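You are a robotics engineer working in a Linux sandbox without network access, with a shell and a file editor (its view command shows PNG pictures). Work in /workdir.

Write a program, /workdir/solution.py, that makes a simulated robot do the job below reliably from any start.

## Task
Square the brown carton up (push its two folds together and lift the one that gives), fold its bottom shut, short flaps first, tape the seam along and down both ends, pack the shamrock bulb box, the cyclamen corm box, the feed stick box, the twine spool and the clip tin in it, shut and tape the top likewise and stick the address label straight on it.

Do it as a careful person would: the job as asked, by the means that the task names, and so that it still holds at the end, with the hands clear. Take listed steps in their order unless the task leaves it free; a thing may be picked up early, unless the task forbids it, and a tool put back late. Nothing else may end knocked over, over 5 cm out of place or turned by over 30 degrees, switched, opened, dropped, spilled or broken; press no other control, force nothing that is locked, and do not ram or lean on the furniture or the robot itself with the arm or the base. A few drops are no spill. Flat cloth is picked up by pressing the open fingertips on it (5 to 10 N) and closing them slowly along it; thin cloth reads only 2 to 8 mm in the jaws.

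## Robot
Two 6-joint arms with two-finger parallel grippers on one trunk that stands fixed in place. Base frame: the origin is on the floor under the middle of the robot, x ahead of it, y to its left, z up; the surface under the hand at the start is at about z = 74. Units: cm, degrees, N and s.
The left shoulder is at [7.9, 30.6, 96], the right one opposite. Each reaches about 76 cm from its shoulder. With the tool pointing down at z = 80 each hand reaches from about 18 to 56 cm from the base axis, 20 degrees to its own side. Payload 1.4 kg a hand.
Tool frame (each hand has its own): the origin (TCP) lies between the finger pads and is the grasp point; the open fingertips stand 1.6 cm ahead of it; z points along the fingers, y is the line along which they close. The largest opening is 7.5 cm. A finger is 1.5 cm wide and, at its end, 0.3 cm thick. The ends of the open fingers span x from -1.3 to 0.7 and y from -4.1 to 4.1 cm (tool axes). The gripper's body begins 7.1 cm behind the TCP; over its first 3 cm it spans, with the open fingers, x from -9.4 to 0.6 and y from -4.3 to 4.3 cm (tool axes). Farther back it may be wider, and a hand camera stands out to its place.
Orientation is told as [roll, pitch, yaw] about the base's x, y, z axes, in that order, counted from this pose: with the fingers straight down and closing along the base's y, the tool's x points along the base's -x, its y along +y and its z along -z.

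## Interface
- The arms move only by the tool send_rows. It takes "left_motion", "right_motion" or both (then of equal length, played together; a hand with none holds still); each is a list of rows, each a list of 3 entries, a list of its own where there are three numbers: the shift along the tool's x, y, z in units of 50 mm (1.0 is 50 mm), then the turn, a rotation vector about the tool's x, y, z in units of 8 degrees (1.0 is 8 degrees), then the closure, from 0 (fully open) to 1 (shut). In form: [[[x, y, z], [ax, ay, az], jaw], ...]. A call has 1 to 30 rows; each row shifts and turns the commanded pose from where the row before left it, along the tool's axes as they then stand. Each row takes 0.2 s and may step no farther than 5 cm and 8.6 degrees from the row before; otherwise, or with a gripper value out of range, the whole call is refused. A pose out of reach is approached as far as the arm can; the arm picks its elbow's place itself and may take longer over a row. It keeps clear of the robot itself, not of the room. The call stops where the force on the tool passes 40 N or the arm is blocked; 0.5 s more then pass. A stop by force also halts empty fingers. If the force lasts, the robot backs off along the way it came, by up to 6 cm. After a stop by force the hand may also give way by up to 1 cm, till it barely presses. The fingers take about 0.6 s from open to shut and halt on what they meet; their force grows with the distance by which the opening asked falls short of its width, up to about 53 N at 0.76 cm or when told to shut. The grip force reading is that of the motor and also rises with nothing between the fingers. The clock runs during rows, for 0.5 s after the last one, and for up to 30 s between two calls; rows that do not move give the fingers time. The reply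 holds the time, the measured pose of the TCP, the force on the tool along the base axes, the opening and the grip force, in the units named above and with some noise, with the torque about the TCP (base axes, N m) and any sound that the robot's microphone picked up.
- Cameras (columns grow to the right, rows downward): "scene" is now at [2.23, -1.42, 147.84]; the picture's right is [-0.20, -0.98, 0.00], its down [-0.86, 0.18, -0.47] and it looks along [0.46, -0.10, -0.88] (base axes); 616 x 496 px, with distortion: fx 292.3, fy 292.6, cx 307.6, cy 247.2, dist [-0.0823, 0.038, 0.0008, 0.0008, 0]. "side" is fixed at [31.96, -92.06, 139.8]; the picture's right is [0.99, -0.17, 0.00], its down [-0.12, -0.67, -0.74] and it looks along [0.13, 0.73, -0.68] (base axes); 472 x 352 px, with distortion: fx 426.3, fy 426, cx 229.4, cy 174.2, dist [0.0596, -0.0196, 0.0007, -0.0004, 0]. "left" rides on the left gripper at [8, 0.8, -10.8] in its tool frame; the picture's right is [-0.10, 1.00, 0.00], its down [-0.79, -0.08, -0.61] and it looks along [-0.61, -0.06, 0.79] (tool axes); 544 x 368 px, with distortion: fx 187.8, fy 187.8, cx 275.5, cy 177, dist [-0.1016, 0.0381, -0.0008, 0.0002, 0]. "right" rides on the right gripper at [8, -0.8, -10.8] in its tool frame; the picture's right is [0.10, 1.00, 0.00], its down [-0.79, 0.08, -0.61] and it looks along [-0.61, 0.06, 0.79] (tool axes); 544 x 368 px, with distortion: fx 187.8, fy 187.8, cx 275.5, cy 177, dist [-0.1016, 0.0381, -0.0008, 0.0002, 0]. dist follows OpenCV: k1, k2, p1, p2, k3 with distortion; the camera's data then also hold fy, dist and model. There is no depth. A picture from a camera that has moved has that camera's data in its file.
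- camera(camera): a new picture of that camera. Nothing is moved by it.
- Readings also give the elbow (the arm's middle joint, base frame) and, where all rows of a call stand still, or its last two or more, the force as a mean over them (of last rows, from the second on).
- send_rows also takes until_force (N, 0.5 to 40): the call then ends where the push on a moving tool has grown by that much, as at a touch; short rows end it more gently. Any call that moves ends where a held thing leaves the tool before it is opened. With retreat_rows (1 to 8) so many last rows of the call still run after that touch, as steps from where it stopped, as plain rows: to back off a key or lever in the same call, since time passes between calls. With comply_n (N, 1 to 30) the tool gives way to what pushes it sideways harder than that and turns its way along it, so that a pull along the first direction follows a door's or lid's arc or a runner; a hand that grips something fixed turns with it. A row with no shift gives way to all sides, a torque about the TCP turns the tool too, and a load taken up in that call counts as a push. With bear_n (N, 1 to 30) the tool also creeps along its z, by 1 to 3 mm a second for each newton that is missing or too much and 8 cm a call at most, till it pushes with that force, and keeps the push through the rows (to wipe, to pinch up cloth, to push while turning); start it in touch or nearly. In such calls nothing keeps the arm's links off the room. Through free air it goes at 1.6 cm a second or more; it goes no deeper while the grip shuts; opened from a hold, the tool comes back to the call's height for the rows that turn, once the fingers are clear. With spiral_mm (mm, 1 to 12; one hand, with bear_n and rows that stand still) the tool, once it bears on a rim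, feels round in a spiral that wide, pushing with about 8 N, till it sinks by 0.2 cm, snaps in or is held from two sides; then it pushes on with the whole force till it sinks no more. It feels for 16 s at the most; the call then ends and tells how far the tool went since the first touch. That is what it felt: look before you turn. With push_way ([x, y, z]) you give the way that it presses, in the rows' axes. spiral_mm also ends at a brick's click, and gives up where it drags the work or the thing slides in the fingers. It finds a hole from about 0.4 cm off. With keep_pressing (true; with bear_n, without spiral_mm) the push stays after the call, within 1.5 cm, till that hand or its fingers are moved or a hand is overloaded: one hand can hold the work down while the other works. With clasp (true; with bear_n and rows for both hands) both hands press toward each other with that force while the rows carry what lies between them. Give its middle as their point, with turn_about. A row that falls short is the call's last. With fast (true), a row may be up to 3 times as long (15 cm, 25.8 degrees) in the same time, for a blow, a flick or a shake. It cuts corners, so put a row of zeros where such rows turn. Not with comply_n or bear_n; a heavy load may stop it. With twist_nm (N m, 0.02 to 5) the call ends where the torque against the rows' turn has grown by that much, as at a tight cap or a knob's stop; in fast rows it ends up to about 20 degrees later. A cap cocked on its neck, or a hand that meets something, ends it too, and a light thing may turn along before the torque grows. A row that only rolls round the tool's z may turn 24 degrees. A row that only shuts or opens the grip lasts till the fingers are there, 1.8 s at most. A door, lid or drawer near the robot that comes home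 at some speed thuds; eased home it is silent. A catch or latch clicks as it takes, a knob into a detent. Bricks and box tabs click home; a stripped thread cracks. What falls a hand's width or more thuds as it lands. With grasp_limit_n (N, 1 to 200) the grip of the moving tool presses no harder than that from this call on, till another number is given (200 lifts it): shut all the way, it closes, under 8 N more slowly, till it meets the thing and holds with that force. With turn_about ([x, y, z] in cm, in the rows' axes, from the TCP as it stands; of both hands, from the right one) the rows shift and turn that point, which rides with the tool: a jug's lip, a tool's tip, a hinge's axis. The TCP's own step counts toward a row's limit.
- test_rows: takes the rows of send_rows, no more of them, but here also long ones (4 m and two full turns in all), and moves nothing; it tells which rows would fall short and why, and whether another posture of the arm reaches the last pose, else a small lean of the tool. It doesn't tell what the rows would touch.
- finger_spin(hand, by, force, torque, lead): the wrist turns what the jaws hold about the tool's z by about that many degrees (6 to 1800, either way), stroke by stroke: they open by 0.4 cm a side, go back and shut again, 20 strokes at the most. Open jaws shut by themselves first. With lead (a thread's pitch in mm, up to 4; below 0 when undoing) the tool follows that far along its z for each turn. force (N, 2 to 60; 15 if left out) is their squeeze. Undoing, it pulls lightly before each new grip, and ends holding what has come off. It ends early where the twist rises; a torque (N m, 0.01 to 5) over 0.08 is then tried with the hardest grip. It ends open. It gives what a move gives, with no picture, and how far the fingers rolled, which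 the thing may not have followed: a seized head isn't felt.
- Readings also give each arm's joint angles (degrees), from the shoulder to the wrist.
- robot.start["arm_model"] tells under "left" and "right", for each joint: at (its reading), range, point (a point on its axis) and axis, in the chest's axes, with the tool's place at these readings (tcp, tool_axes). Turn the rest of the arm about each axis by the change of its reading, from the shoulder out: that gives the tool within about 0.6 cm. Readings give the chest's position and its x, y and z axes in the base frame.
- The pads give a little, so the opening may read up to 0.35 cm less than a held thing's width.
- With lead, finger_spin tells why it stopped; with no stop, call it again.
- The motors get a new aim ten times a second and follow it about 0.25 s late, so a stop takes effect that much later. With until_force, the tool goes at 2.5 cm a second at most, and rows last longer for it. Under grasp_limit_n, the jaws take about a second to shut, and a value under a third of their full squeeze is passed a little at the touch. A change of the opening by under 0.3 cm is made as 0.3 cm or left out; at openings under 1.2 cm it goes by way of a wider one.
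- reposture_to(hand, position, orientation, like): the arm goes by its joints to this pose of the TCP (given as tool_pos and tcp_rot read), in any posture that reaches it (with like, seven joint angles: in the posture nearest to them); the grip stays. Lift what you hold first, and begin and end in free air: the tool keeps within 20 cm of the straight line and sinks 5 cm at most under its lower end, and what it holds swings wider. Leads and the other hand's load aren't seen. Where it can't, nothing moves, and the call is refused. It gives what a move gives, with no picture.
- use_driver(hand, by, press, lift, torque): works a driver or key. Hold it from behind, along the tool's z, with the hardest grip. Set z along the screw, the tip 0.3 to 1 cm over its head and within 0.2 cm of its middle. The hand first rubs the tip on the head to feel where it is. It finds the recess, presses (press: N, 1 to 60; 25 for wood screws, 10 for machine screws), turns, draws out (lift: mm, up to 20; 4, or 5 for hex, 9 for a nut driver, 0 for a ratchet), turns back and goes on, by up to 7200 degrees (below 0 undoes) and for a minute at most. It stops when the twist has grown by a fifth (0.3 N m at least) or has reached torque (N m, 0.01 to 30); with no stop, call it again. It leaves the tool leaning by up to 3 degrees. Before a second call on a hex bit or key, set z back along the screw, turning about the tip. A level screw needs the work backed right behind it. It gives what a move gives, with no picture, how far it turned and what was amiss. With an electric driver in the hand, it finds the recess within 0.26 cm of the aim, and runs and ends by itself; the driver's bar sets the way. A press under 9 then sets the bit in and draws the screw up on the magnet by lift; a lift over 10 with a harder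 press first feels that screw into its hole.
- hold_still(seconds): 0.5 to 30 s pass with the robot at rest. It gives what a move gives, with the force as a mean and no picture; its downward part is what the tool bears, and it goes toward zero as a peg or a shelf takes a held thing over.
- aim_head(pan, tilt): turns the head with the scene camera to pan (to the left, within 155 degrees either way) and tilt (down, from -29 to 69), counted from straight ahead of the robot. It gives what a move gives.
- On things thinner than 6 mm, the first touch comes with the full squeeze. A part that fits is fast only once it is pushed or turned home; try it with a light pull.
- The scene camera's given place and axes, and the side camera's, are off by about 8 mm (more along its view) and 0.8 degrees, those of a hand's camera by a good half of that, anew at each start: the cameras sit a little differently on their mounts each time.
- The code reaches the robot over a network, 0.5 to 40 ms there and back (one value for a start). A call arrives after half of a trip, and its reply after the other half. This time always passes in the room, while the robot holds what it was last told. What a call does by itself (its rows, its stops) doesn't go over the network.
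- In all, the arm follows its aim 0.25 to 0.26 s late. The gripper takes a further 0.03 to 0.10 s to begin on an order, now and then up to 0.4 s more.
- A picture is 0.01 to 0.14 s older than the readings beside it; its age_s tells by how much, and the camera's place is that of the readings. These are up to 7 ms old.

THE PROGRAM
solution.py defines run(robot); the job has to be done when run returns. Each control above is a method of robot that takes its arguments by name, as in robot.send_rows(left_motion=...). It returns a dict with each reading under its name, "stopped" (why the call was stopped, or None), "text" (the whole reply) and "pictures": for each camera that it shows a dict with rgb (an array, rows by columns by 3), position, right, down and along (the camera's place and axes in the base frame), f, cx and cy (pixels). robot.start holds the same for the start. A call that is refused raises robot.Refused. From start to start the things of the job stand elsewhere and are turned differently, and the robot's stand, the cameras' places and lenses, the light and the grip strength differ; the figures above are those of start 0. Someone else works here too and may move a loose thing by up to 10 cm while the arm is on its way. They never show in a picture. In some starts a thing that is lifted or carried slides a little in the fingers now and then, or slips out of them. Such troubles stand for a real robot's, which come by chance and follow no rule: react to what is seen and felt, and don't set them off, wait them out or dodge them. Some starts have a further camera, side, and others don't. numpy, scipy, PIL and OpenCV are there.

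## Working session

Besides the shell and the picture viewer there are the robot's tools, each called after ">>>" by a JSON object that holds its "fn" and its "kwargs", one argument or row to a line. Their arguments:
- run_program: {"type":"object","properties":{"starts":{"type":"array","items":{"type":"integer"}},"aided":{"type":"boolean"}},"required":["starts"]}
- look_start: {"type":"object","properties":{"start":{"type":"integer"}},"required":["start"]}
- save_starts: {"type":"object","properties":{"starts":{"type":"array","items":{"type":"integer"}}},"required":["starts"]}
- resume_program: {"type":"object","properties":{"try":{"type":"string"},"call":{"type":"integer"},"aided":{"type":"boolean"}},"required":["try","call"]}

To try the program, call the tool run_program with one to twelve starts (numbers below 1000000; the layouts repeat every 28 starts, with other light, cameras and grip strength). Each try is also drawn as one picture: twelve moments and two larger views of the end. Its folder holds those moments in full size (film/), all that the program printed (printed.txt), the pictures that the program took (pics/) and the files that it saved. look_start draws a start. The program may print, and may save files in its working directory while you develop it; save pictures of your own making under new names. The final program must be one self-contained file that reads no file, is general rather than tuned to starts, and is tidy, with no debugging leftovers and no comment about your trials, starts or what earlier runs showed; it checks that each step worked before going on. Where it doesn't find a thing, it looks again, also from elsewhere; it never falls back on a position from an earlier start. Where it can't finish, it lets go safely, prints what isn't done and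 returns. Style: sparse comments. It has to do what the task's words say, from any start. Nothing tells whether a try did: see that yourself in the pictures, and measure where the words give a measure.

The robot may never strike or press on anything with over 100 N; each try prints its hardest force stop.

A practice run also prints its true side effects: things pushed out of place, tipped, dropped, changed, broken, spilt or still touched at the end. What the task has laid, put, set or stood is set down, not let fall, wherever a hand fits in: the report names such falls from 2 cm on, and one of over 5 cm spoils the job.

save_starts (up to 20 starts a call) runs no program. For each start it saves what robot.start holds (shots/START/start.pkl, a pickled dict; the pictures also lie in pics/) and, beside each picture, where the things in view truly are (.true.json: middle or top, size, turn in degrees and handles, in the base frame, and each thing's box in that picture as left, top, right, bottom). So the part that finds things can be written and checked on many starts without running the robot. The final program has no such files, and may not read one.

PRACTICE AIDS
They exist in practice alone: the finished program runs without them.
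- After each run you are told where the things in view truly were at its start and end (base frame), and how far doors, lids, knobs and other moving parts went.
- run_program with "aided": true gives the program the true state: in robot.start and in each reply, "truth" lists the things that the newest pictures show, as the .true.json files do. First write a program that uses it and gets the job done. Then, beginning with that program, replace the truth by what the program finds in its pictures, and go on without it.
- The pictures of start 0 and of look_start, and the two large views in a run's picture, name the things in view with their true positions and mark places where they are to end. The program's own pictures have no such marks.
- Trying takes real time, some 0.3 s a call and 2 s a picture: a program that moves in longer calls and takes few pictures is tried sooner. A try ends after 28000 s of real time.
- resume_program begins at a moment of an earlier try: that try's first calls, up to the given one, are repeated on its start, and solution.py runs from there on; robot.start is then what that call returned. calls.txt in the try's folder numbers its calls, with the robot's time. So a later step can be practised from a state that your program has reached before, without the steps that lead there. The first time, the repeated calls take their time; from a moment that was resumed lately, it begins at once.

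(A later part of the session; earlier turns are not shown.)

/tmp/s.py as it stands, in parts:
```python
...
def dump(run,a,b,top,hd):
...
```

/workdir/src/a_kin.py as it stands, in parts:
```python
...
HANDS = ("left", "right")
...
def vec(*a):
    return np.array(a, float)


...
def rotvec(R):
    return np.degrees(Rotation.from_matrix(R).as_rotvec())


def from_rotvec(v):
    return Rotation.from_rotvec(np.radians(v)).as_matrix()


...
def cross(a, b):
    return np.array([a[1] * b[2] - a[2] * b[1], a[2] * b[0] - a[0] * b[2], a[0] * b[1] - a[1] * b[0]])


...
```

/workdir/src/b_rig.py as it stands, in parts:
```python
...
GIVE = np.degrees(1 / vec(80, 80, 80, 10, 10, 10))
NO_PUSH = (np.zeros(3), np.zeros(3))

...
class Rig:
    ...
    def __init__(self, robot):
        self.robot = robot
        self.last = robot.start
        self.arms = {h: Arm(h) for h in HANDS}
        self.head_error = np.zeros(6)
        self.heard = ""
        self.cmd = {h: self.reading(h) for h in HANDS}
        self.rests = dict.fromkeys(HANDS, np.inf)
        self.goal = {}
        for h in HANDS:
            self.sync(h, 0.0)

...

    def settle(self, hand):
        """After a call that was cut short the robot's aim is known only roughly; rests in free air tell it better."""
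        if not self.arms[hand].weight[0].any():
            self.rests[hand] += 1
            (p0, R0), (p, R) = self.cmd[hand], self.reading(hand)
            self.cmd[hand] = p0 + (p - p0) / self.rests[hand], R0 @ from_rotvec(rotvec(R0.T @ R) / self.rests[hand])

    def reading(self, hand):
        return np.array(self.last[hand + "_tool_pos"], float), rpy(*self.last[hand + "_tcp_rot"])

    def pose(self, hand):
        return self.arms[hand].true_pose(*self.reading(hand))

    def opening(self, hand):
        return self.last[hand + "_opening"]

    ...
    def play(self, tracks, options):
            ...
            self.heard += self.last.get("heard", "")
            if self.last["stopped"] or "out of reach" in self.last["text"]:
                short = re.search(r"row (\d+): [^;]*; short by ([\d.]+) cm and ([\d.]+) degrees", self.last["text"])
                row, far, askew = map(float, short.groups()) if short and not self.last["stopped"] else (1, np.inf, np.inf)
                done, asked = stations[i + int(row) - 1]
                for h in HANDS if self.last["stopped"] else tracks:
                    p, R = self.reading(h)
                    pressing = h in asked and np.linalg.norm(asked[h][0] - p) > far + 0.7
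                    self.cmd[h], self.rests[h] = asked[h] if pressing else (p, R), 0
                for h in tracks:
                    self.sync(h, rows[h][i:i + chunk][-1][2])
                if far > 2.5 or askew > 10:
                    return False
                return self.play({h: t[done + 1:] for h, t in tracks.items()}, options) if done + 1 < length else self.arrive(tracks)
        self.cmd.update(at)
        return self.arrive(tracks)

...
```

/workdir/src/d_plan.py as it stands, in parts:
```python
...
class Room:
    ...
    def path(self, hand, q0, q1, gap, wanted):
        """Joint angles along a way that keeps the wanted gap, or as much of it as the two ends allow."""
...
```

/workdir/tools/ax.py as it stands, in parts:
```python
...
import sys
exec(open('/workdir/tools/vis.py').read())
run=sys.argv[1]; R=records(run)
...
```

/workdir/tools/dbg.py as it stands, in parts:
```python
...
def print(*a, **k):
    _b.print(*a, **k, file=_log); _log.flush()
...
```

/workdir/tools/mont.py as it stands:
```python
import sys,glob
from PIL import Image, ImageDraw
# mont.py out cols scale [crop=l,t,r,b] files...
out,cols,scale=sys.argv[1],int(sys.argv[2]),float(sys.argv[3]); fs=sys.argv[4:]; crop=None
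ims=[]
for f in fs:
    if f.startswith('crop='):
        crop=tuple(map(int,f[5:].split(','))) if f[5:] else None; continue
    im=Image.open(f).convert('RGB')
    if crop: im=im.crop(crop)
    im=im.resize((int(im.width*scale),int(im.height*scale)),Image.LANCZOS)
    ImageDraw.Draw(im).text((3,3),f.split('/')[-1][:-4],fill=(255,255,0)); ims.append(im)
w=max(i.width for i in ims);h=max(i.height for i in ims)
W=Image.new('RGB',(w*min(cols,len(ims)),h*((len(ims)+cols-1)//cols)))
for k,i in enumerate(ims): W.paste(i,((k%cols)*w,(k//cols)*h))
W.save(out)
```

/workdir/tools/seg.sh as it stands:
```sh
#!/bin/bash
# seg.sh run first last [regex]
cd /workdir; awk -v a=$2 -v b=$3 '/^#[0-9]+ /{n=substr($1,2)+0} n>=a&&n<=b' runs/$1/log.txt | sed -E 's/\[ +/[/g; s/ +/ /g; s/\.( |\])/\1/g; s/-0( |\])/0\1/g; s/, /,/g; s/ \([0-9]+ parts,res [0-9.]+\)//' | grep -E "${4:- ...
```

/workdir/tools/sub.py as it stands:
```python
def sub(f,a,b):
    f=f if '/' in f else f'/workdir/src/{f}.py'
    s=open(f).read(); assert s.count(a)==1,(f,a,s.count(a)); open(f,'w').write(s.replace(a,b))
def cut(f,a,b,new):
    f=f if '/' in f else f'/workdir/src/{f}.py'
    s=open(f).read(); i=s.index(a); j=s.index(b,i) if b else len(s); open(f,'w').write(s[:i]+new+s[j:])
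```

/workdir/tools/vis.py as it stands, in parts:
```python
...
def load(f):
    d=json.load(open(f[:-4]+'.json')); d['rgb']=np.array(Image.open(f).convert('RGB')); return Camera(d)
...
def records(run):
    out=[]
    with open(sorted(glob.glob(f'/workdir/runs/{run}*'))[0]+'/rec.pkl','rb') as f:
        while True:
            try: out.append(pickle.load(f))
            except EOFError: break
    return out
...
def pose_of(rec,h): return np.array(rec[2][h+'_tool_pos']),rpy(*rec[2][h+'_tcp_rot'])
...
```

```bash
cd /workdir; cat > /tmp/t.py <<'E'
import sys
exec(open('/workdir/tools/vis.py').read())
rs=records(sys.argv[1])
for n in range(int(sys.argv[2]),int(sys.argv[3])+1):
    r=rs[n]
    if r[0]!='camera': print(n,r[0],{k:(len(v) if isinstance(v,list) else v) for k,v in r[1].items()},r[2].get('stopped'),'|',r[2].get('heard'),'|',r[2]['text'][:int(sys.argv[4]) if len(sys.argv)>4 else 100].replace('\n',' / '))
E
python3 /tmp/t.py 104_start17 470 492 90; grep -n ">>" runs/104_start17/log.txt | cut -c1-200 | tail -32
```

```text
470 send_rows {'right_motion': 20} None | None | clock: 1169.6 / left_tool_pos: [35.64, -18.18, 86.73] / left_tcp_rot: [-3.8, -31.6, -53.9] / lef
471 send_rows {'right_motion': 6, 'left_motion': 6} None | None | clock: 1171.4 / left_tool_pos: [35.65, -18.18, 86.74] / left_tcp_rot: [-3.8, -31.6, -54.0] / lef
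472 send_rows {'right_motion': 13, 'left_motion': 13} None | None | clock: 1174.5 / left_tool_pos: [35.73, -18.24, 86.81] / left_tcp_rot: [-3.7, -31.6, -53.9] / lef
473 send_rows {'right_motion': 13, 'left_motion': 13} None | None | clock: 1177.7 / left_tool_pos: [35.66, -18.17, 86.71] / left_tcp_rot: [-3.8, -31.4, -54.4] / lef
474 send_rows {'right_motion': 3, 'left_motion': 3} None | None | clock: 1178.9 / left_tool_pos: [35.66, -18.17, 86.71] / left_tcp_rot: [-3.8, -31.4, -54.4] / lef
475 send_rows {'right_motion': 14, 'left_motion': 14} None | None | clock: 1182.2 / left_tool_pos: [35.77, -18.25, 86.85] / left_tcp_rot: [-3.7, -32.1, -54.2] / lef
476 send_rows {'right_motion': 14, 'left_motion': 14} None | None | clock: 1185.7 / left_tool_pos: [35.63, -18.19, 86.72] / left_tcp_rot: [-3.8, -31.7, -54.5] / lef
477 send_rows {'right_motion': 3, 'left_motion': 3} None | None | clock: 1186.8 / left_tool_pos: [35.63, -18.19, 86.72] / left_tcp_rot: [-3.8, -31.7, -54.5] / lef
478 send_rows {'right_motion': 15, 'left_motion': 15} None | None | clock: 1190.4 / left_tool_pos: [36.27, -18.88, 86.92] / left_tcp_rot: [-3.7, -33.6, -54.2] / lef
479 send_rows {'right_motion': 16, 'left_motion': 16} None | None | clock: 1194.2 / left_tool_pos: [36.05, -18.77, 86.79] / left_tcp_rot: [-4.0, -33.6, -54.4] / lef
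480 send_rows {'left_motion': 2, 'right_motion': 2} None | None | clock: 1195.2 / left_tool_pos: [36.46, -18.83, 88.28] / left_tcp_rot: [-5.8, -36.2, -53.7] / lef
481 send_rows {'left_motion': 4} None | None | clock: 1196.6 / left_tool_pos: [35.8, -18.12, 90.65] / left_tcp_rot: [-6.5, -35.2, -54.0] / left
483 send_rows {'right_motion': 20} None | None | clock: 1201.7 / left_tool_pos: [35.8, -18.09, 90.63] / left_tcp_rot: [-6.6, -35.2, -54.0] / left
484 send_rows {'right_motion': 4} None | None | clock: 1203.0 / left_tool_pos: [35.79, -18.09, 90.64] / left_tcp_rot: [-6.6, -35.2, -54.0] / lef
485 send_rows {'right_motion': 2} None | None | clock: 1204.0 / left_tool_pos: [35.79, -18.09, 90.64] / left_tcp_rot: [-6.6, -35.1, -54.0] / lef
486 send_rows {'right_motion': 1} None | None | clock: 1204.9 / left_tool_pos: [35.79, -18.09, 90.64] / left_tcp_rot: [-6.6, -35.1, -54.0] / lef
487 send_rows {'right_motion': 5} None | None | clock: 1206.5 / left_tool_pos: [35.78, -18.08, 90.65] / left_tcp_rot: [-6.6, -35.1, -54.0] / lef
489 send_rows {'left_motion': 21} None | None | clock: 1212.4 / left_tool_pos: [49.04, 21.9, 99.78] / left_tcp_rot: [-2.0, -29.1, -18.3] / left_
490 send_rows {'left_motion': 21} None | None | clock: 1217.1 / left_tool_pos: [28.44, 47.05, 101.56] / left_tcp_rot: [-2.4, -21.3, 24.8] / left
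491 send_rows {'right_motion': 24} None | None | clock: 1222.5 / left_tool_pos: [28.39, 47.09, 101.55] / left_tcp_rot: [-2.3, -21.3, 24.9] / left
492 send_rows {'left_motion': 8} None | None | clock: 1224.7 / left_tool_pos: [22.36, 55.48, 101.53] / left_tcp_rot: [-2.0, -16.3, 54.7] / left
135:     >> #149  the right forearm leant on something, up to 5 N
197:     >> #207  heard: rip, rip
201:     >> #210  heard: rip, rip, rip
207:     >> #215  heard: rip, rip, rip
208:     >> #216  heard: rip, rip, rip
212:     >> #219  heard: rip, rip
214:     >> #220  heard: snap
310:     >> #310  the right forearm leant on something, up to 5 N
312:     >> #311  the right forearm leant on something, up to 5 N
314:     >> #312  the right forearm leant on something, up to 5 N
405:     >> #405  the right forearm leant on something, up to 5 N
407:     >> #406  the right forearm leant on something, up to 5 N
409:     >> #407  the right forearm leant on something, up to 4 N
582:     >> #559 stopped in row 2 (right hand): the force on the tool passed its limit at 40 N (the readings are from after the stop); the commanded pose is now the measured one stopped in row 2 (righ
709:     >> #671  left hand out of reach, approached as far as the arm can: row 12 (row 12: the arm would meet the robot's body; short by 0.3 cm and 3.0 degrees)
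713:     >> #674  left hand out of reach, approached as far as the arm can: row 1 (row 1: the arm would meet the robot's body; short by 0.5 cm and 5.0 degrees)
732:     >> #691  heard: rip, snap, rip, rip
736:     >> #694  heard: rip, rip, rip
742:     >> #699  heard: rip, rip, rip
743:     >> #700  heard: rip, rip, rip
747:     >> #703  heard: rip, rip, snap, rip
749:     >> #704  heard: snap
```

```bash
cd /workdir; W=120 tools/seg.sh 104_start17 380 560 '[0-9]s .*\| l' | sed -E 's/\| r p.*//; s/ o[0-9.]+//' | awk '{print}' | grep -E "go<|hold_shut|leave|take_flap" | head -60
```

```text
#381 968s go<rest | l p[26 46.3 102.3] e[0 0.3 0.3] a1 F[1 1 0]
#395 1008s go<approach | l p[34.9 -4.2 91.9] e[0.2 0.4 0.3] a1 F[0 1 1]
#400 1030s go<approach | l p[26.5 -6.2 92.3] e[0.3 0.5 -0.1] a1 F[1 -1 -2]
#402 1032s take_flap<fold_near | l p[27.7 -11.9 91.6] e[0.1 0.5 0.2] a0 F[0 2 1]
#403 1033s take_flap<fold_near | l p[27.8 -11.9 91.6] e[0.1 0.5 0.2] a0 F[1 1 1]
#409 1057s leave_flap<fold_near | l p[32.7 -11 89.7] e[0.5 0.3 0.1] a1 F[1 0 -1]
#410 1059s leave_flap<fold_near | l p[31.7 -6.7 89.9] e[0 0.2 -0.2] a1 F[2 -2 -2]
#412 1062s go<carry | l p[34.5 -4.6 85.4] e[-0.1 0.3 0.3] a1 F[-2 1 1]
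#424 1081s go<carry | l p[30.5 -11 84.9] e[0 0.3 -0.2] a1 F[1 -1 -1]
#436 1097s go<carry | l p[30.3 -11 85 ] e[0.2 0.5 -0.1] a1 F[1 0 -2]
#448 1116s go<approach | l p[36.6 -6.8 93.8] e[0.1 0.4 -0.1] a1 F[0 -1 0]
#450 1118s take_flap<hold_shut | l p[39.9 -10.9 91.4] e[0.1 0.6 0.1] a1 F[-1 1 0]
#451 1119s take_flap<hold_shut | l p[39.9 -11 91.4] e[0.1 0.5 0 ] a0 F[-1 2 1]
#452 1124s hold_shut<tape_seam | l p[34.6 -15.5 86.3] e[0.1 0.2 0.3] a4 F[1 3 3]
#455 1133s leave_flap<hold_shut | l p[34.7 -15.3 86.2] e[0.1 0.5 0.3] a3 F[0 2 0]
#456 1135s leave_flap<hold_shut | l p[30.9 -13 86.1] e[0.3 0.6 -0.4] a2 F[0 -3 -2]
#459 1142s go<approach | l p[28.8 -15.2 94.3] e[0.5 0.9 0.5] a2 F[0 2 -1]
#461 1151s hold_shut<tape_seam | l p[35.1 -16.8 85.7] e[1.5 1.7 -0.2] a1 F[2 0 11]
#463 1156s bear_down<hold_shut | l p[35.7 -16.9 85.7] e[0.4 0.1 -0.4] a1 F[-6 4 14]
#480 1195s let_go<recover | l p[36.5 -17.6 87.1] e[0.4 -0.1 1.4] a3 F[0 0 6] 
#481 1197s let_go<recover | l p[35.8 -16.9 89.5] e[0.2 0 0 ] a3 F[0 -1 0]
#490 1217s go<rest | l p[27.7 47 100.8] e[1.7 1 -1.2] a2 F[-2 -1 -3]
#492 1225s go<rest | l p[21.8 55 100.8] e[1.8 1 -1.2] a2 F[-1 -1 -1]
#496 1230s go<rest | l p[27.5 46.9 100.6] e[1.5 0.9 -1.4] a2 F[1 1 2]
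#509 1257s go<carry | l p[30.2 -11.7 85.4] e[0.5 0.4 0.4] a2 F[1 1 0]
#521 1275s go<carry | l p[29.6 -11.5 85.2] e[0.3 0.5 0.1] a2 F[1 0 1]
#533 1291s go<carry | l p[29.4 -11.5 84.8] e[0.2 0.4 -0.2] a2 F[0 0 0]
#545 1307s go<carry | l p[29.5 -11.4 85.2] e[0.5 0.5 0.1] a3 F[1 0 0]
#557 1322s let_go<recover | l p[33.1 -9.2 84.9] e[0.1 0.4 0.1] a2 F[0 0 1] 
#558 1323s let_go<recover | l p[32.5 -8 88 ] e[0.3 0.6 -0.1] a2 F[1 -2 -1]
```

```bash
cd /workdir; cat > /tmp/off.py <<'E'
import sys
exec(open('/workdir/tools/vis.py').read())
def offsets(run):
    rs=records(run); cmd={h:pose_of(rs[0],h) for h in HANDS}; out=[]
    for n,r in enumerate(rs):
        if r[0]!='send_rows': continue
        for h in HANDS:
            if h+'_motion' in r[1]:
                p,R=cmd[h]; p=p.copy()
                for d,w,j in r[1][h+'_motion']: p=p+R@np.array(d)*5; R=R@from_rotvec(np.array(w)*8)
                cmd[h]=(p,R); q,Q=pose_of(r,h); out.append((n,h,q,q-p,rotvec(Q@R.T),len(r[1][h+'_motion']),r[2]['text']))
        if r[2]['stopped'] or 'out of reach' in r[2]['text']: break
    return out
if __name__=='__main__':
    for n,h,q,e,a,k,t in offsets(sys.argv[1]):
        if int(sys.argv[2])<=n<=int(sys.argv[3]) and h==sys.argv[4]: print(n,k,q.round(1),e.round(1),a.round(1),re.findall(h+r'_joint angles: (.*)',t)[0])
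E
python3 /tmp/off.py 104_start17 446 492 left; python3 /tmp/t.py 104_start17 452 452 1500
```

```text
446 6 [ 32.9 -10.4  86.5] [ 0.3  0.4 -0.1] [0.3 0.6 0.2] [50.3, 28.0, 0.0, 135.4, -45.6, 87.5, 90.8]
448 16 [36.4 -7.7 95.3] [ 0.1  0.4 -0.1] [0.1 0.5 0.2] [50.0, 10.0, 0.0, 125.8, -23.1, 86.9, 0.5]
450 6 [ 39.8 -11.8  93. ] [0.1 0.6 0.1] [-0.   0.4  0.3] [50.1, 22.9, 0.0, 114.8, -25.2, 86.9, 0.5]
451 1 [ 39.8 -11.9  93. ] [0.1 0.5 0. ] [0.1 0.2 0.1] [50.1, 23.1, 0.0, 114.6, -25.2, 86.9, 0.3]
452 24 [ 34.4 -16.4  87.6] [ 0.2 -0.1  1.8] [-5.5  1.1 -2. ] [73.2, 50.2, 0.0, 112.3, -65.8, 129.8, -67.1]
455 1 [ 34.5 -16.1  87.5] [0.1 0.5 0.3] [-1.9  1.6 -1.4] [73.2, 50.5, 0.0, 112.1, -65.7, 130.9, -68.1]
456 7 [ 30.7 -14.1  87.1] [ 0.3  0.6 -0.3] [-0.6  1.6 -1.3] [75.8, 36.6, 0.0, 117.1, -36.3, 128.8, -52.2]
459 17 [ 28.6 -16.4  95.5] [0.5 0.9 0.5] [-1.7  1.1 -0.9] [63.9, 25.3, 0.0, 87.3, 24.0, 91.4, 7.7]
460 19 [ 34.9 -18.   91.6] [-0.6 -0.8  1.7] [-4.7  1.9 -2.5] [59.2, 38.3, 0.0, 75.5, 24.0, 92.0, 4.5]
461 18 [ 35.  -18.   86.9] [ 3.5 -3.8  7.2] [-13.9  -6.2   0.4] [58.7, 41.1, 0.0, 81.7, 15.0, 90.5, 4.4]
463 5 [ 35.6 -18.2  86.7] [ 2.7 -3.6  7.5] [-12.2  -6.6   0.3] [57.6, 51.2, 0.0, 59.7, 37.3, 88.3, 3.3]
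471 6 [ 35.6 -18.2  86.7] [ 2.6 -3.6  7.6] [-12.1  -6.5   0.1] [57.6, 51.3, 0.0, 59.3, 37.6, 88.2, 3.1]
472 13 [ 35.7 -18.2  86.8] [ 1.1 -1.3  6.5] [-6.4 -2.8  0. ] [57.6, 51.6, 0.0, 58.6, 38.0, 88.2, 3.1]
473 13 [ 35.7 -18.2  86.7] [ 2.6 -3.6  7.5] [-12.   -6.3  -0.3] [57.5, 51.6, 0.0, 58.9, 38.0, 87.8, 2.7]
474 3 [ 35.7 -18.2  86.7] [ 2.6 -3.6  7.5] [-12.   -6.3  -0.3] [57.5, 51.6, 0.0, 58.9, 38.0, 87.8, 2.7]
475 14 [ 35.8 -18.2  86.8] [ 0.3 -0.2  5.8] [-4.  -1.3 -0.4] [57.5, 51.2, 0.0, 59.5, 37.1, 88.1, 2.8]
476 14 [ 35.6 -18.2  86.7] [ 2.6 -3.6  7.5] [-12.2  -6.5  -0.4] [57.6, 51.3, 0.0, 59.3, 37.5, 87.9, 2.7]
477 3 [ 35.6 -18.2  86.7] [ 2.6 -3.6  7.5] [-12.2  -6.5  -0.4] [57.6, 51.3, 0.0, 59.3, 37.5, 87.9, 2.6]
478 15 [ 36.3 -18.9  86.9] [0.  0.3 5.1] [-2.4 -0.3 -0.6] [57.5, 51.9, 0.0, 58.7, 35.8, 88.1, 2.7]
479 16 [ 36.  -18.8  86.8] [ 3.  -4.2  7.6] [-13.9  -7.5  -0.4] [57.5, 51.3, 0.0, 60.0, 34.9, 87.7, 2.5]
480 2 [ 36.5 -18.8  88.3] [ 0.4 -0.1  1.5] [-3.  -0.3 -0.3] [56.7, 48.6, 0.0, 62.5, 32.4, 86.0, 2.4]
481 4 [ 35.8 -18.1  90.6] [ 0.2 -0.   0.1] [-2.5  0.7 -1. ] [56.6, 46.3, 0.0, 60.9, 37.3, 85.0, 2.1]
489 21 [49.  21.9 99.8] [ 1.   0.3 -1.3] [-1.1  1.6 -1.1] [9.0, 19.9, 0.0, 79.0, 52.6, 83.5, -8.2]
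490 21 [ 28.4  47.  101.6] [ 1.7  1.  -1.3] [-1.4  1.4 -1.3] [-39.6, -6.7, 0.0, 102.8, 63.8, 82.4, -13.8]
492 8 [ 22.4  55.5 101.5] [ 1.8  1.  -1.2] [-1.3  1.  -1.3] [-58.4, 1.8, 0.0, 94.1, 68.0, 87.0, -3.6]
452 send_rows {'left_motion': 24} None | None | clock: 1124.1 / left_tool_pos: [34.42, -16.4, 87.58] / left_tcp_rot: [84.6, -18.5, -121.4] / left_ft_force: [0.9, 2.9, 2.8] / left_torque: [-0.13, 0.2, -0.31] / left_opening: 0.26 / left_gripper_force: 51.5 / left_joint angles: [73.2, 50.2, 0.0, 112.3, -65.8, 129.8, -67.1] / left_elbow: [12.38, 8.71, 112.91] / right_tool_pos: [54.77, -37.73, 82.39] / right_tcp_rot: [55.2, 3.1, -24.1] / right_ft_force: [1.4, 1.7, -2.2] / right_torque: [-0.26, -0.59, 0.01] / right_opening: 0.0 / right_gripper_force: 0.1 / right_joint angles: [-25.0, 80.0, 0.0, 27.4, 77.0, 34.9, -1.6] / right_elbow: [31.41, -41.8, 100.61] / left joints allow a turn about the tool's z of: [0.0, -160.0] / chest position: [-0.01, 0.0, 96.0] / chest axes: [[1.0, 0.0, 0.0], [0.0, 1.0, 0.0], [0.0, 0.0, 1.0]] / head pan, tilt: [-15.0, 52.1]
```

```bash
cd /workdir; cat > /tmp/off2.py <<'E'
import sys
sys.argv=['x']; __name__='m'
exec(open('/tmp/off.py').read())
ALL={}
for d in sorted(glob.glob('/workdir/runs/104_start*')):
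    run=d.split('/')[-1]
    ends={}
    for l in open(d+'/log.txt'):
        m=re.match(r'#(\d+) \d+s go<(\S*) \| (\w) .* o([\d.]+)',l)
        if m and not (2<float(m[4])<2.5): ends[int(m[1])]=m[3]
    import os
    def records(run,d=d):
        out=[]
        with open(d+'/rec.pkl','rb') as f:
            while True:
                try: out.append(pickle.load(f))
                except EOFError: break
        return out
    o=[x for x in offsets(run) if ends.get(x[0])==x[1][0]]
    for h in HANDS:
        v=np.array([np.r_[x[3],x[4]] for x in o if x[1]==h]); ALL[run,h]=[(x[0],x[2],x[3],x[4]) for x in o if x[1]==h]
        print(run,h,len(v),'mean',v.mean(0).round(1),'sd',v.std(0).round(2),'max',np.linalg.norm(v[:,:3],axis=1).max().round(1),np.linalg.norm(v[:,3:],axis=1).max().round(1))
pickle.dump(ALL,open('/tmp/all.pkl','wb'))
E
python3 /tmp/off2.py
```

```text
104_start0 left 35 mean [-0.   0.1  0.1 -0.1  0.   0.1] sd [0.16 0.13 0.25 0.27 0.38 0.23] max 0.7 0.8
104_start0 right 34 mean [-0.  -0.  -0.1  0.1  0.3  0.1] sd [0.13 0.16 0.19 0.33 0.36 0.28] max 0.5 1.2
104_start11 left 45 mean [ 0.1  0.   0.  -0.1 -0.  -0.2] sd [0.23 0.13 0.21 0.32 0.28 0.28] max 0.8 1.0
104_start11 right 38 mean [-0.1 -0.1  0.   0.2  0.   0.1] sd [0.13 0.13 0.23 0.34 0.35 0.24] max 0.6 0.9
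104_start13 left 63 mean [ 0.2  0.3  0.2  0.   0.1 -0.2] sd [0.5  0.28 0.39 0.66 0.44 0.65] max 3.2 3.4
104_start13 right 66 mean [ 0.2  0.1 -0.1  0.   0.1  0.3] sd [0.3  0.18 0.22 0.33 0.41 0.3 ] max 1.1 1.2
104_start17 left 54 mean [ 0.1  0.3  0.  -0.1  0.5 -0.1] sd [0.43 0.27 0.4  0.61 0.48 0.49] max 2.4 2.4
104_start17 right 54 mean [ 0.  -0.1  0.   0.2  0.2  0.2] sd [0.17 0.2  0.25 0.35 0.35 0.27] max 0.9 1.4
104_start2 left 24 mean [ 0.   0.2  0.  -0.1  0.3  0. ] sd [0.15 0.16 0.23 0.25 0.33 0.27] max 0.7 1.1
104_start2 right 23 mean [ 0.1  0.   0.   0.   0.1 -0. ] sd [0.12 0.1  0.18 0.39 0.3  0.21] max 0.4 1.0
104_start20 left 47 mean [ 0.3 -0.2  0.2 -0.3 -0.   0.1] sd [0.27 0.18 0.34 0.31 0.33 0.33] max 1.1 1.0
104_start20 right 47 mean [-0.   0.1 -0.2 -0.1  0.2  0.2] sd [0.1  0.2  0.22 0.44 0.31 0.2 ] max 0.8 1.2
104_start22 left 46 mean [ 0.1  0.2 -0.   0.  -0.   0.2] sd [0.19 0.15 0.3  0.33 0.37 0.35] max 1.0 1.3
104_start22 right 42 mean [-0.1  0.1 -0.  -0.   0.2 -0.1] sd [0.14 0.16 0.18 0.34 0.31 0.24] max 0.6 1.1
104_start3 left 51 mean [-0.2 -0.  -0.1 -0.3  0.2 -0.1] sd [0.33 0.21 0.43 0.66 0.53 0.44] max 2.1 3.0
104_start3 right 48 mean [-0.   0.2 -0.   0.1  0.3  0. ] sd [0.13 0.2  0.22 0.31 0.4  0.29] max 0.9 1.2
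104_start6 left 58 mean [ 0.1  0.2  0.1  0.  -0.2 -0.1] sd [0.24 0.17 0.27 0.38 0.51 0.32] max 1.3 1.5
104_start6 right 59 mean [ 0.   0.2 -0.1 -0.2 -0.1 -0. ] sd [0.13 0.2  0.2  0.28 0.34 0.27] max 0.8 1.1
104_start7 left 44 mean [ 0.1  0.1  0.   0.1 -0.   0. ] sd [0.14 0.17 0.24 0.36 0.39 0.28] max 0.7 1.1
104_start7 right 42 mean [ 0.  -0.1  0.   0.1  0.2 -0.1] sd [0.14 0.11 0.23 0.34 0.35 0.28] max 0.7 1.1
104_start8 left 81 mean [ 0.1  0.  -0.1 -0.   0.1 -0.2] sd [0.21 0.15 0.26 0.28 0.34 0.27] max 1.0 1.3
104_start8 right 75 mean [-0.1 -0.  -0.2 -0.1  0.2  0.2] sd [0.14 0.15 0.27 0.32 0.44 0.27] max 1.0 1.1
104_start9 left 49 mean [ 0.1  0.2 -0.1 -0.2  0.3 -0.3] sd [0.44 0.26 0.32 0.58 0.38 0.51] max 2.6 2.8
104_start9 right 48 mean [-0.1  0.   0.1 -0.1  0.1 -0. ] sd [0.15 0.12 0.19 0.31 0.34 0.3 ] max 0.5 0.9
```

```bash
cd /workdir; cat > /tmp/kf.py <<'E'
import pickle,numpy as np
ALL=pickle.load(open('/tmp/all.pkl','rb'))
N=np.diag(np.array([.22]*3+[.38]*3)**2)
def run(seq,q,gate,infl):
    x=np.zeros(6);P=0*N;at=seq[0][1];pre=[];trig=0
    for n,p,e,a in seq:
        F=np.eye(6);F[:3,3:]=np.radians(np.cross(np.eye(3),p-at)).T
        x=F@x;P=F@P@F.T+q*N;m=np.r_[e,a]-x;pre.append(m)
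        if m@np.linalg.solve(P+N,m)>gate:P=P+infl*N;trig+=1
        K=P@np.linalg.inv(P+N);x=x+K@m;P=P-K@P;at=p
    pre=np.array(pre);return np.linalg.norm(pre[:,:3],axis=1),trig
for q,gate,infl in ((0,1e9,0),(0.002,22,25),(0.01,22,25),(0.03,22,25),(0.01,16,10),(0.01,16,4),(0.01,12,3),(0.1,22,10)):
    r=[run(s,q,gate,infl) for s in ALL.values()]; e=np.concatenate([x[0] for x in r])
    print(q,gate,infl,'rms',np.sqrt((e**2).mean()).round(3),'>0.8',(e>.8).sum(),'>1.2',(e>1.2).sum(),'max',e.max().round(1),'trig',sum(x[1] for x in r))
for k in (('104_start13','left'),('104_start3','left'),('104_start9','left'),('104_start6','left')):
    print(k,[(n,round(float(np.linalg.norm(e)),1),round(float(np.linalg.norm(a)),1),round(float(f),1)) for (n,p,e,a),f in zip(ALL[k],run(ALL[k],.01,16,10)[0]) if np.linalg.norm(e)>.7 or np.linalg.norm(a)>1.3])
E
python3 /tmp/kf.py
```

```text
0 1000000000.0 0 rms 0.473 >0.8 48 >1.2 11 max 3.2 trig 0
0.002 22 25 rms 0.343 >0.8 6 >1.2 0 max 1.2 trig 7
0.01 22 25 rms 0.321 >0.8 5 >1.2 0 max 1.1 trig 7
0.03 22 25 rms 0.317 >0.8 5 >1.2 0 max 0.9 trig 5
0.01 16 10 rms 0.324 >0.8 7 >1.2 0 max 1.0 trig 11
0.01 16 4 rms 0.324 >0.8 7 >1.2 0 max 1.0 trig 11
0.01 12 3 rms 0.324 >0.8 7 >1.2 0 max 1.0 trig 18
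0.1 22 10 rms 0.325 >0.8 4 >1.2 1 max 1.5 trig 4
('104_start13', 'left') [(100, 0.7, 0.5, 0.5), (367, 0.8, 0.3, 0.5), (417, 0.8, 0.5, 0.4), (442, 0.7, 0.6, 0.3), (457, 0.7, 0.3, 0.5), (460, 0.7, 0.9, 0.3), (473, 0.9, 0.5, 0.4), (547, 1.2, 2.7, 0.7), (565, 0.8, 2.9, 0.7), (584, 3.2, 2.8, 0.4), (612, 0.5, 3.1, 0.3), (618, 1.3, 2.9, 0.3), (632, 3.2, 3.4, 0.4)]
('104_start3', 'left') [(273, 0.9, 1.1, 0.8), (321, 0.8, 0.9, 0.5), (326, 0.8, 0.5, 0.5), (346, 0.8, 0.8, 0.3), (350, 0.7, 0.3, 0.4), (371, 0.8, 0.4, 0.5), (430, 0.3, 2.1, 0.5), (448, 0.4, 2.4, 0.7), (467, 2.0, 2.5, 0.5), (484, 0.9, 3.0, 0.3), (490, 0.6, 2.5, 0.3), (504, 2.1, 3.0, 0.4)]
('104_start9', 'left') [(429, 0.8, 1.8, 0.7), (447, 0.2, 2.2, 0.5), (467, 2.6, 2.4, 0.6), (483, 0.6, 2.4, 0.2), (489, 1.0, 2.4, 0.3), (503, 2.5, 2.8, 0.4)]
('104_start6', 'left') [(345, 0.8, 1.0, 0.6), (434, 0.8, 0.5, 0.4), (439, 0.7, 1.1, 0.7), (535, 1.3, 1.3, 1.0), (572, 1.1, 1.5, 0.2)]
```

```bash
cd /workdir; python3 - <<'E'
import sys; sys.path.insert(0,'tools')
from sub import *
cut('b_rig','''    def settle(self, hand):''','''    def reading(self''','''    def settle(self, hand):
        """Near its limits the robot changes its aim, at times without saying so. A Kalman filter follows that from rests in free air."""
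        if self.arms[hand].weight[0].any():
            return
        (p0, R0), (p, R), (at, doubt) = self.cmd[hand], self.reading(hand), self.doubts[hand]
        lever = np.eye(6)
        lever[:3, 3:] = np.radians(np.cross(p - at, np.eye(3))).T * -1
        doubt, miss = lever @ doubt @ lever.T + 0.025 * SCATTER, np.r_[p - p0, rotvec(R @ R0.T)]
        if miss @ np.linalg.solve(doubt + SCATTER, miss) > 22:
            doubt = doubt + 25 * SCATTER
        gain = doubt @ np.linalg.inv(doubt + SCATTER)
        self.cmd[hand] = p0 + gain[:3] @ miss, from_rotvec(gain[3:] @ miss) @ R0
        self.doubts[hand] = p, doubt - gain @ doubt

'''.replace("np.cross(p - at, np.eye(3))).T * -1","np.cross(np.eye(3), p - at)).T"))
sub('b_rig','''        self.rests = dict.fromkeys(HANDS, np.inf)
''','''        self.doubts = {h: (self.cmd[h][0], 0 * SCATTER) for h in HANDS}
''')
sub('b_rig','''self.cmd[h], self.rests[h] = asked[h] if pressing else (p, R), 0''','''self.cmd[h], self.doubts[h] = asked[h] if pressing else (p, R), (p, 10 * SCATTER)''')
sub('b_rig','''NO_PUSH = (np''','''SCATTER = np.diag(vec(0.22, 0.22, 0.22, 0.38, 0.38, 0.38) ** 2)
NO_PUSH = (np''')
E
python3 - <<'E'
import glob
for d in ('104_start17',):
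    import os
    fs=sorted(glob.glob(f'/workdir/runs/{d}/pics/*scene.png')); print([os.path.basename(f)[:3] for f in fs])
E
cat runs/104_start17/calls.txt | sed -n '500,520p' | cut -c1-100; ls runs/104_start17 runs/104_start17/film
```

```text
['000', '005', '062', '068', '073', '078', '096', '114', '119', '128', '131', '140', '144', '154', '157', '166', '173', '175', '186', '204', '213', '215', '224', '231', '265', '269', '278', '281', '290', '293', '302', '305', '314', '329', '350', '375', '401', '409', '433', '439', '441', '451', '454', '463', '466', '475', '478', '487', '489', '498', '504', '522', '534', '535', '551', '560', '563', '572', '575', '584', '587', '596', '600', '607', '608', '612', '621', '624', '633', '636', '645', '648', '657', '661', '668', '669', '673', '682', '685', '694', '697', '706', '708', '717', '723', '755', '770', '771', '780', '795', '796']
500 1238.0 s send_rows
501 1239.7 s send_rows
502 1240.9 s send_rows
503 1242.2 s send_rows
504 1243.2 s send_rows
505 1244.1 s send_rows
506 1245.7 s send_rows
507 1245.7 s camera
508 1252.1 s send_rows
509 1256.9 s send_rows
510 1261.3 s send_rows
511 1261.3 s camera
512 1263.2 s send_rows
513 1264.8 s send_rows
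514 1266.3 s send_rows
515 1267.7 s send_rows
516 1269.0 s send_rows
517 1269.8 s send_rows
518 1271.1 s send_rows
519 1272.9 s send_rows
520 1273.0 s camera
runs/104_start17:
calls.txt
film
film.png
log.txt
pics
printed.txt
rec.pkl
solution.py
state0.pkl
state137.pkl
state143.pkl
state155.pkl
state230.pkl
state279.pkl
state393.pkl
state399.pkl
state411.pkl
state46.pkl
state714.pkl
state728.pkl
state87.pkl

runs/104_start17/film:
00_0s.png
01_369s.png
02_942s.png
03_1116s.png
04_1294s.png
05_1346s.png
06_1423s.png
07_1484s.png
08_1516s.png
09_1638s.png
10_1703s.png
11_1762s.png
```

```bash
cd /workdir; python3 tools/mont.py v/a.png 3 1.6 crop=200,150,560,420 runs/104_start17/pics/{504,522,534,587,723,755}_scene.png; W=200 tools/seg.sh 104_start17 684 706 | grep -v "^ carton" | sed -E 's/<tape_seam|<attempt//; s/\| l.*//'; W=200 tools/seg.sh 104_start17 204 212 | grep -v "^ carton" | sed -E 's/<tape_seam|<attempt//; s/\| l.*//'
```

```text
#684 1558s go<take_gun | r p[45.7 -58.4 86.8] e[0 0.3 0.3] a1 F[1 0 1] o5.68
#685 SEE gun by right: [44.9 -65.8 -111.5] TRUE [45.7,-66.2,76.9] y-112.0 t0
#686 1560s take_gun | r p[45.9 -59.3 77.5] e[0.2 -0.1 0.9] a1 F[4 -1 0] o5.68
#687 1560s take_gun | r p[45.7 -59.3 77.5] e[0.1 0 0.9] a0 F[-1 1 1] o2.17
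#688 1562s take_gun | r p[45.5 -59.2 81.5] e[-0.2 0 -0.1] a1 F[1 0 -4] o2.17
#689 1569s go<tape | r p[51.9 -46.2 99.2] e[-0.2 0 0.2] a1 F[3 -4 -4] o2.17
#690 1570s tape | r p[50.3 -43.7 99.3] e[0.1 -0.3 0.3] a1 F[4 -6 -4] o2.17 
 >> #691 heard: rip,snap,rip,rip
#691 1574s tape | r p[50.1 -43.2 102.9] e[-0.1 0.1 0.5] a1 F[3 -5 -6] o2.2 
#692 1575s tape | r p[50.1 -43 104.9] e[0 0.2 1 ] a1 F[-2 0 -4] o2.2 
#693 1578s tape | r p[47.2 -38.8 107.5] e[0 -0.1 0.2] a1 F[2 -1 -3] o2.17 
 >> #694 heard: rip,rip,rip
#694 1584s tape | r p[41.4 -29.9 106.8] e[-0.3 0.2 0.4] a1 F[1 -2 4] o2.17
#695 1587s unpin<tape 
#696 1590s go<approach 
#697 1592s hold_aside<tape 
#698 1594s hold_aside<tape 
 >> #699 heard: rip,rip,rip
 >> #700 heard: rip,rip,rip
#700 1605s tape | r p[25.5 -5.3 102.9] e[0 -0.2 0.1] a0 F[0 -1 -1] o2.17
#701 1609s tape | r p[22.6 -0.6 97.9] e[0 0 0.6] a1 F[0 0 -3] o2.17
#702 1610s tape | r p[23.1 -1.2 97.9] e[-0.3 0.5 0.6] a2 F[-1 1 -4] o2.17
 >> #703 heard: rip,rip,snap,rip
#703 1614s tape | r p[22.9 -1.4 93.7] e[-0.4 0.3 0.8] a1 F[-7 5 1] o2.2 
 >> #704 heard: snap
#704 1617s tape | r p[27.7 -7.9 99.8] e[0.1 0.3 1.7] a2 F[-3 5 -3] o2.2 
#705 1623s tape | r p[24.8 -3.9 108.3] e[0 0.1 0 ] a0 F[0 -1 -5] o2.2 
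#706 1626s unpin<tape 
#204 489s take_gun | r p[44.9 -59.9 81.1] e[0 0.1 -0.5] a1 F[0 0 -4] o2.17
#205 493s go<tape | r p[57.6 -43 106.8] e[0 0.3 -0.6] a2 F[-2 2 -6] o2.17
#206 495s tape | r p[55.6 -40.9 107.2] e[0.2 -0.3 -0.2] a0 F[3 -3 -4] o2.17 
 >> #207 heard: rip,rip
#207 498s tape | r p[55.2 -40.3 111.2] e[-0.2 0.2 0.3] a1 F[3 -3 -6] o2.17 
#208 499s tape | r p[55 -40 113.5] e[-0.3 0.5 1.1] a2 F[-1 0 -6] o2.17 
#209 503s tape | r p[52.1 -36.5 115.6] e[0.1 -0.4 -0.2] a1 F[5 -4 0] o2.17 
 >> #210 heard: rip,rip,rip
#210 509s tape | r p[45.6 -28.2 115.2] e[0 0 0.4] a1 F[3 0 4] o2.17
#211 512s unpin<tape 
#212 516s go<approach 
```

View /workdir/v/a.png

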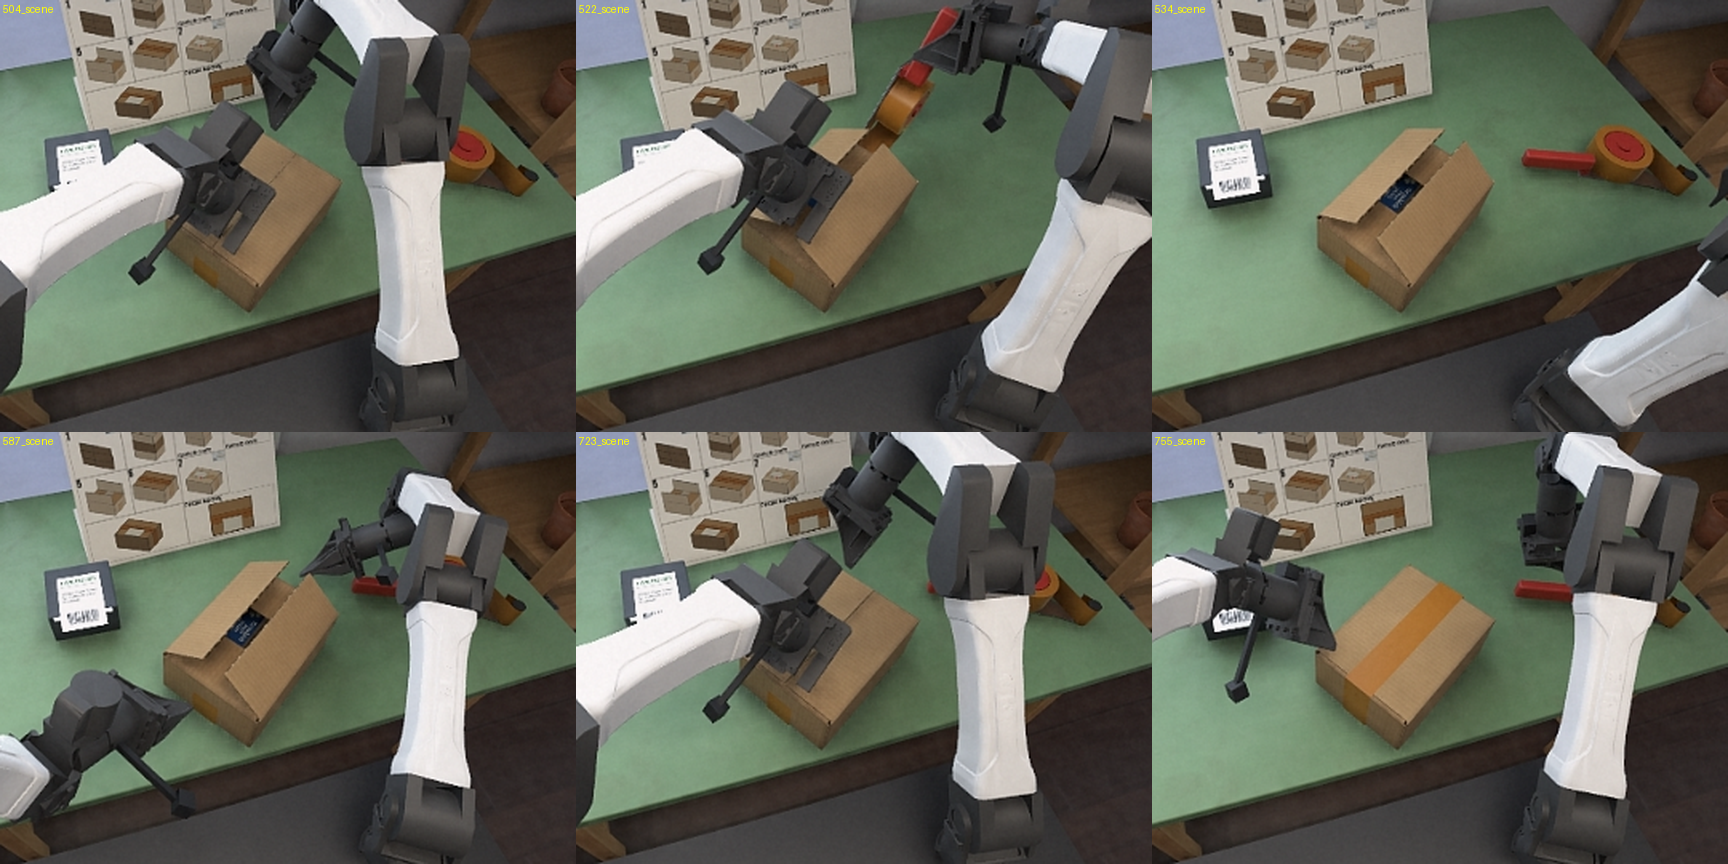

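```bash
cd /workdir; cat > tools/snd.py <<'E'
import re,glob,sys
for f in sorted(glob.glob(f'/workdir/runs/{sys.argv[1]}*/log.txt')):
    heard='';line=[];rows=[]
    for l in open(f):
        m=re.match(r'\s+>> #(\d+).*heard: (.*)',l)
        if m: heard+=''.join(w.strip()[0].replace('s','S').replace('t','T') for w in m[2].split(',')); continue
        m=re.match(r'#(\d+) \d+s (\S+) ',l)
        if not m: continue
        if m[2].startswith('tape<'): line.append(heard or '.'); n=m[1]
        elif line and not re.match('unpin|go<approach|hold_aside',m[2]): rows.append(f'#{n} '+' '.join(line)); line=[]
        elif heard: rows.append(f'(#{m[1]} {m[2].split("<")[0]} {heard})')
        heard=''
    print(f.split('/')[3],' | '.join(rows))
E
python3 tools/snd.py 104; python3 tools/snd.py 105; python3 tools/snd.py 103
```

```text
104_start0 #231 . rr . . rrr rrrrrrr . . rr S . | (#349 go TT)
104_start11 #258 . rr r . rrrr rrrrrr . . rr S . | #512 . rSrr . . rrr rrrrrr . . rrSr S .
104_start13 #320 . r . . rrr rrrrrrr . . rr S . | #574 . rSr . . r Srr . . rrSr rS .
104_start17 #221 . rr . . rrr rrrrrr . . rr S . | #479 . . . . . . . . . | #705 . rSrr . . rrr rrrrrr . . rrSr S .
104_start2 #281 . rr . . rrrr rrrrrr . . rr S . | (#562 go T)
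104_start20 
104_start22 #226 . rr r . rrr rrrrrr . . rr S . | #481 . rSr r . rrr rrrrrr . . rrSr S .
104_start3 (#199 unpin r) | #209 . rr . . rrr rrrrrr . r r S . | #457 r rSr . . rrrr rrrrrr . . rrSr S .
104_start6 (#292 hold_aside r) | #300 . rr r . rrrr rrrrrr . . rr S . | #524 . rSr r . rrr rrrrrrr . . rrSr S .
104_start7 #228 . rr r . rrr rrrrrr . . rr S . | (#738 go T)
104_start8 #295 . rr . . rrr rrrrrr . . rr S .
104_start9 #228 . rr r . rrr rrrrrr . . rr S . | #456 . rSrr . . rrr rrrrrr . . rrSr S .
105_start8 #544 . rSr r . rrr rrrrrr . . rrSr rS .
103_start11 
103_start13 #234 . rr . r rrr rrrrrr . . rr S .
103_start15 #217 . rr . . rrr rrrrrr . . rr S . | #459 . rSrr . . rrr rrrrrr . . rrSr S .
103_start17 
103_start2 #220 . rr r . rrr rrrrrr . . rr S . | (#281 go T)
103_start20 
103_start22 #218 . rr . . rrr rrrrrr . . rr S .
103_start3 #246 . rr . . rrr rrrrrr . . rr S .
103_start6 #229 . r . r rrr rrrrrr . . rr S .
103_start7 #215 . rr r . rrr rrrrrr . . rr S .
103_start8 #302 . r r . rrr rrrrrr . . rr S .
103_start9 
```

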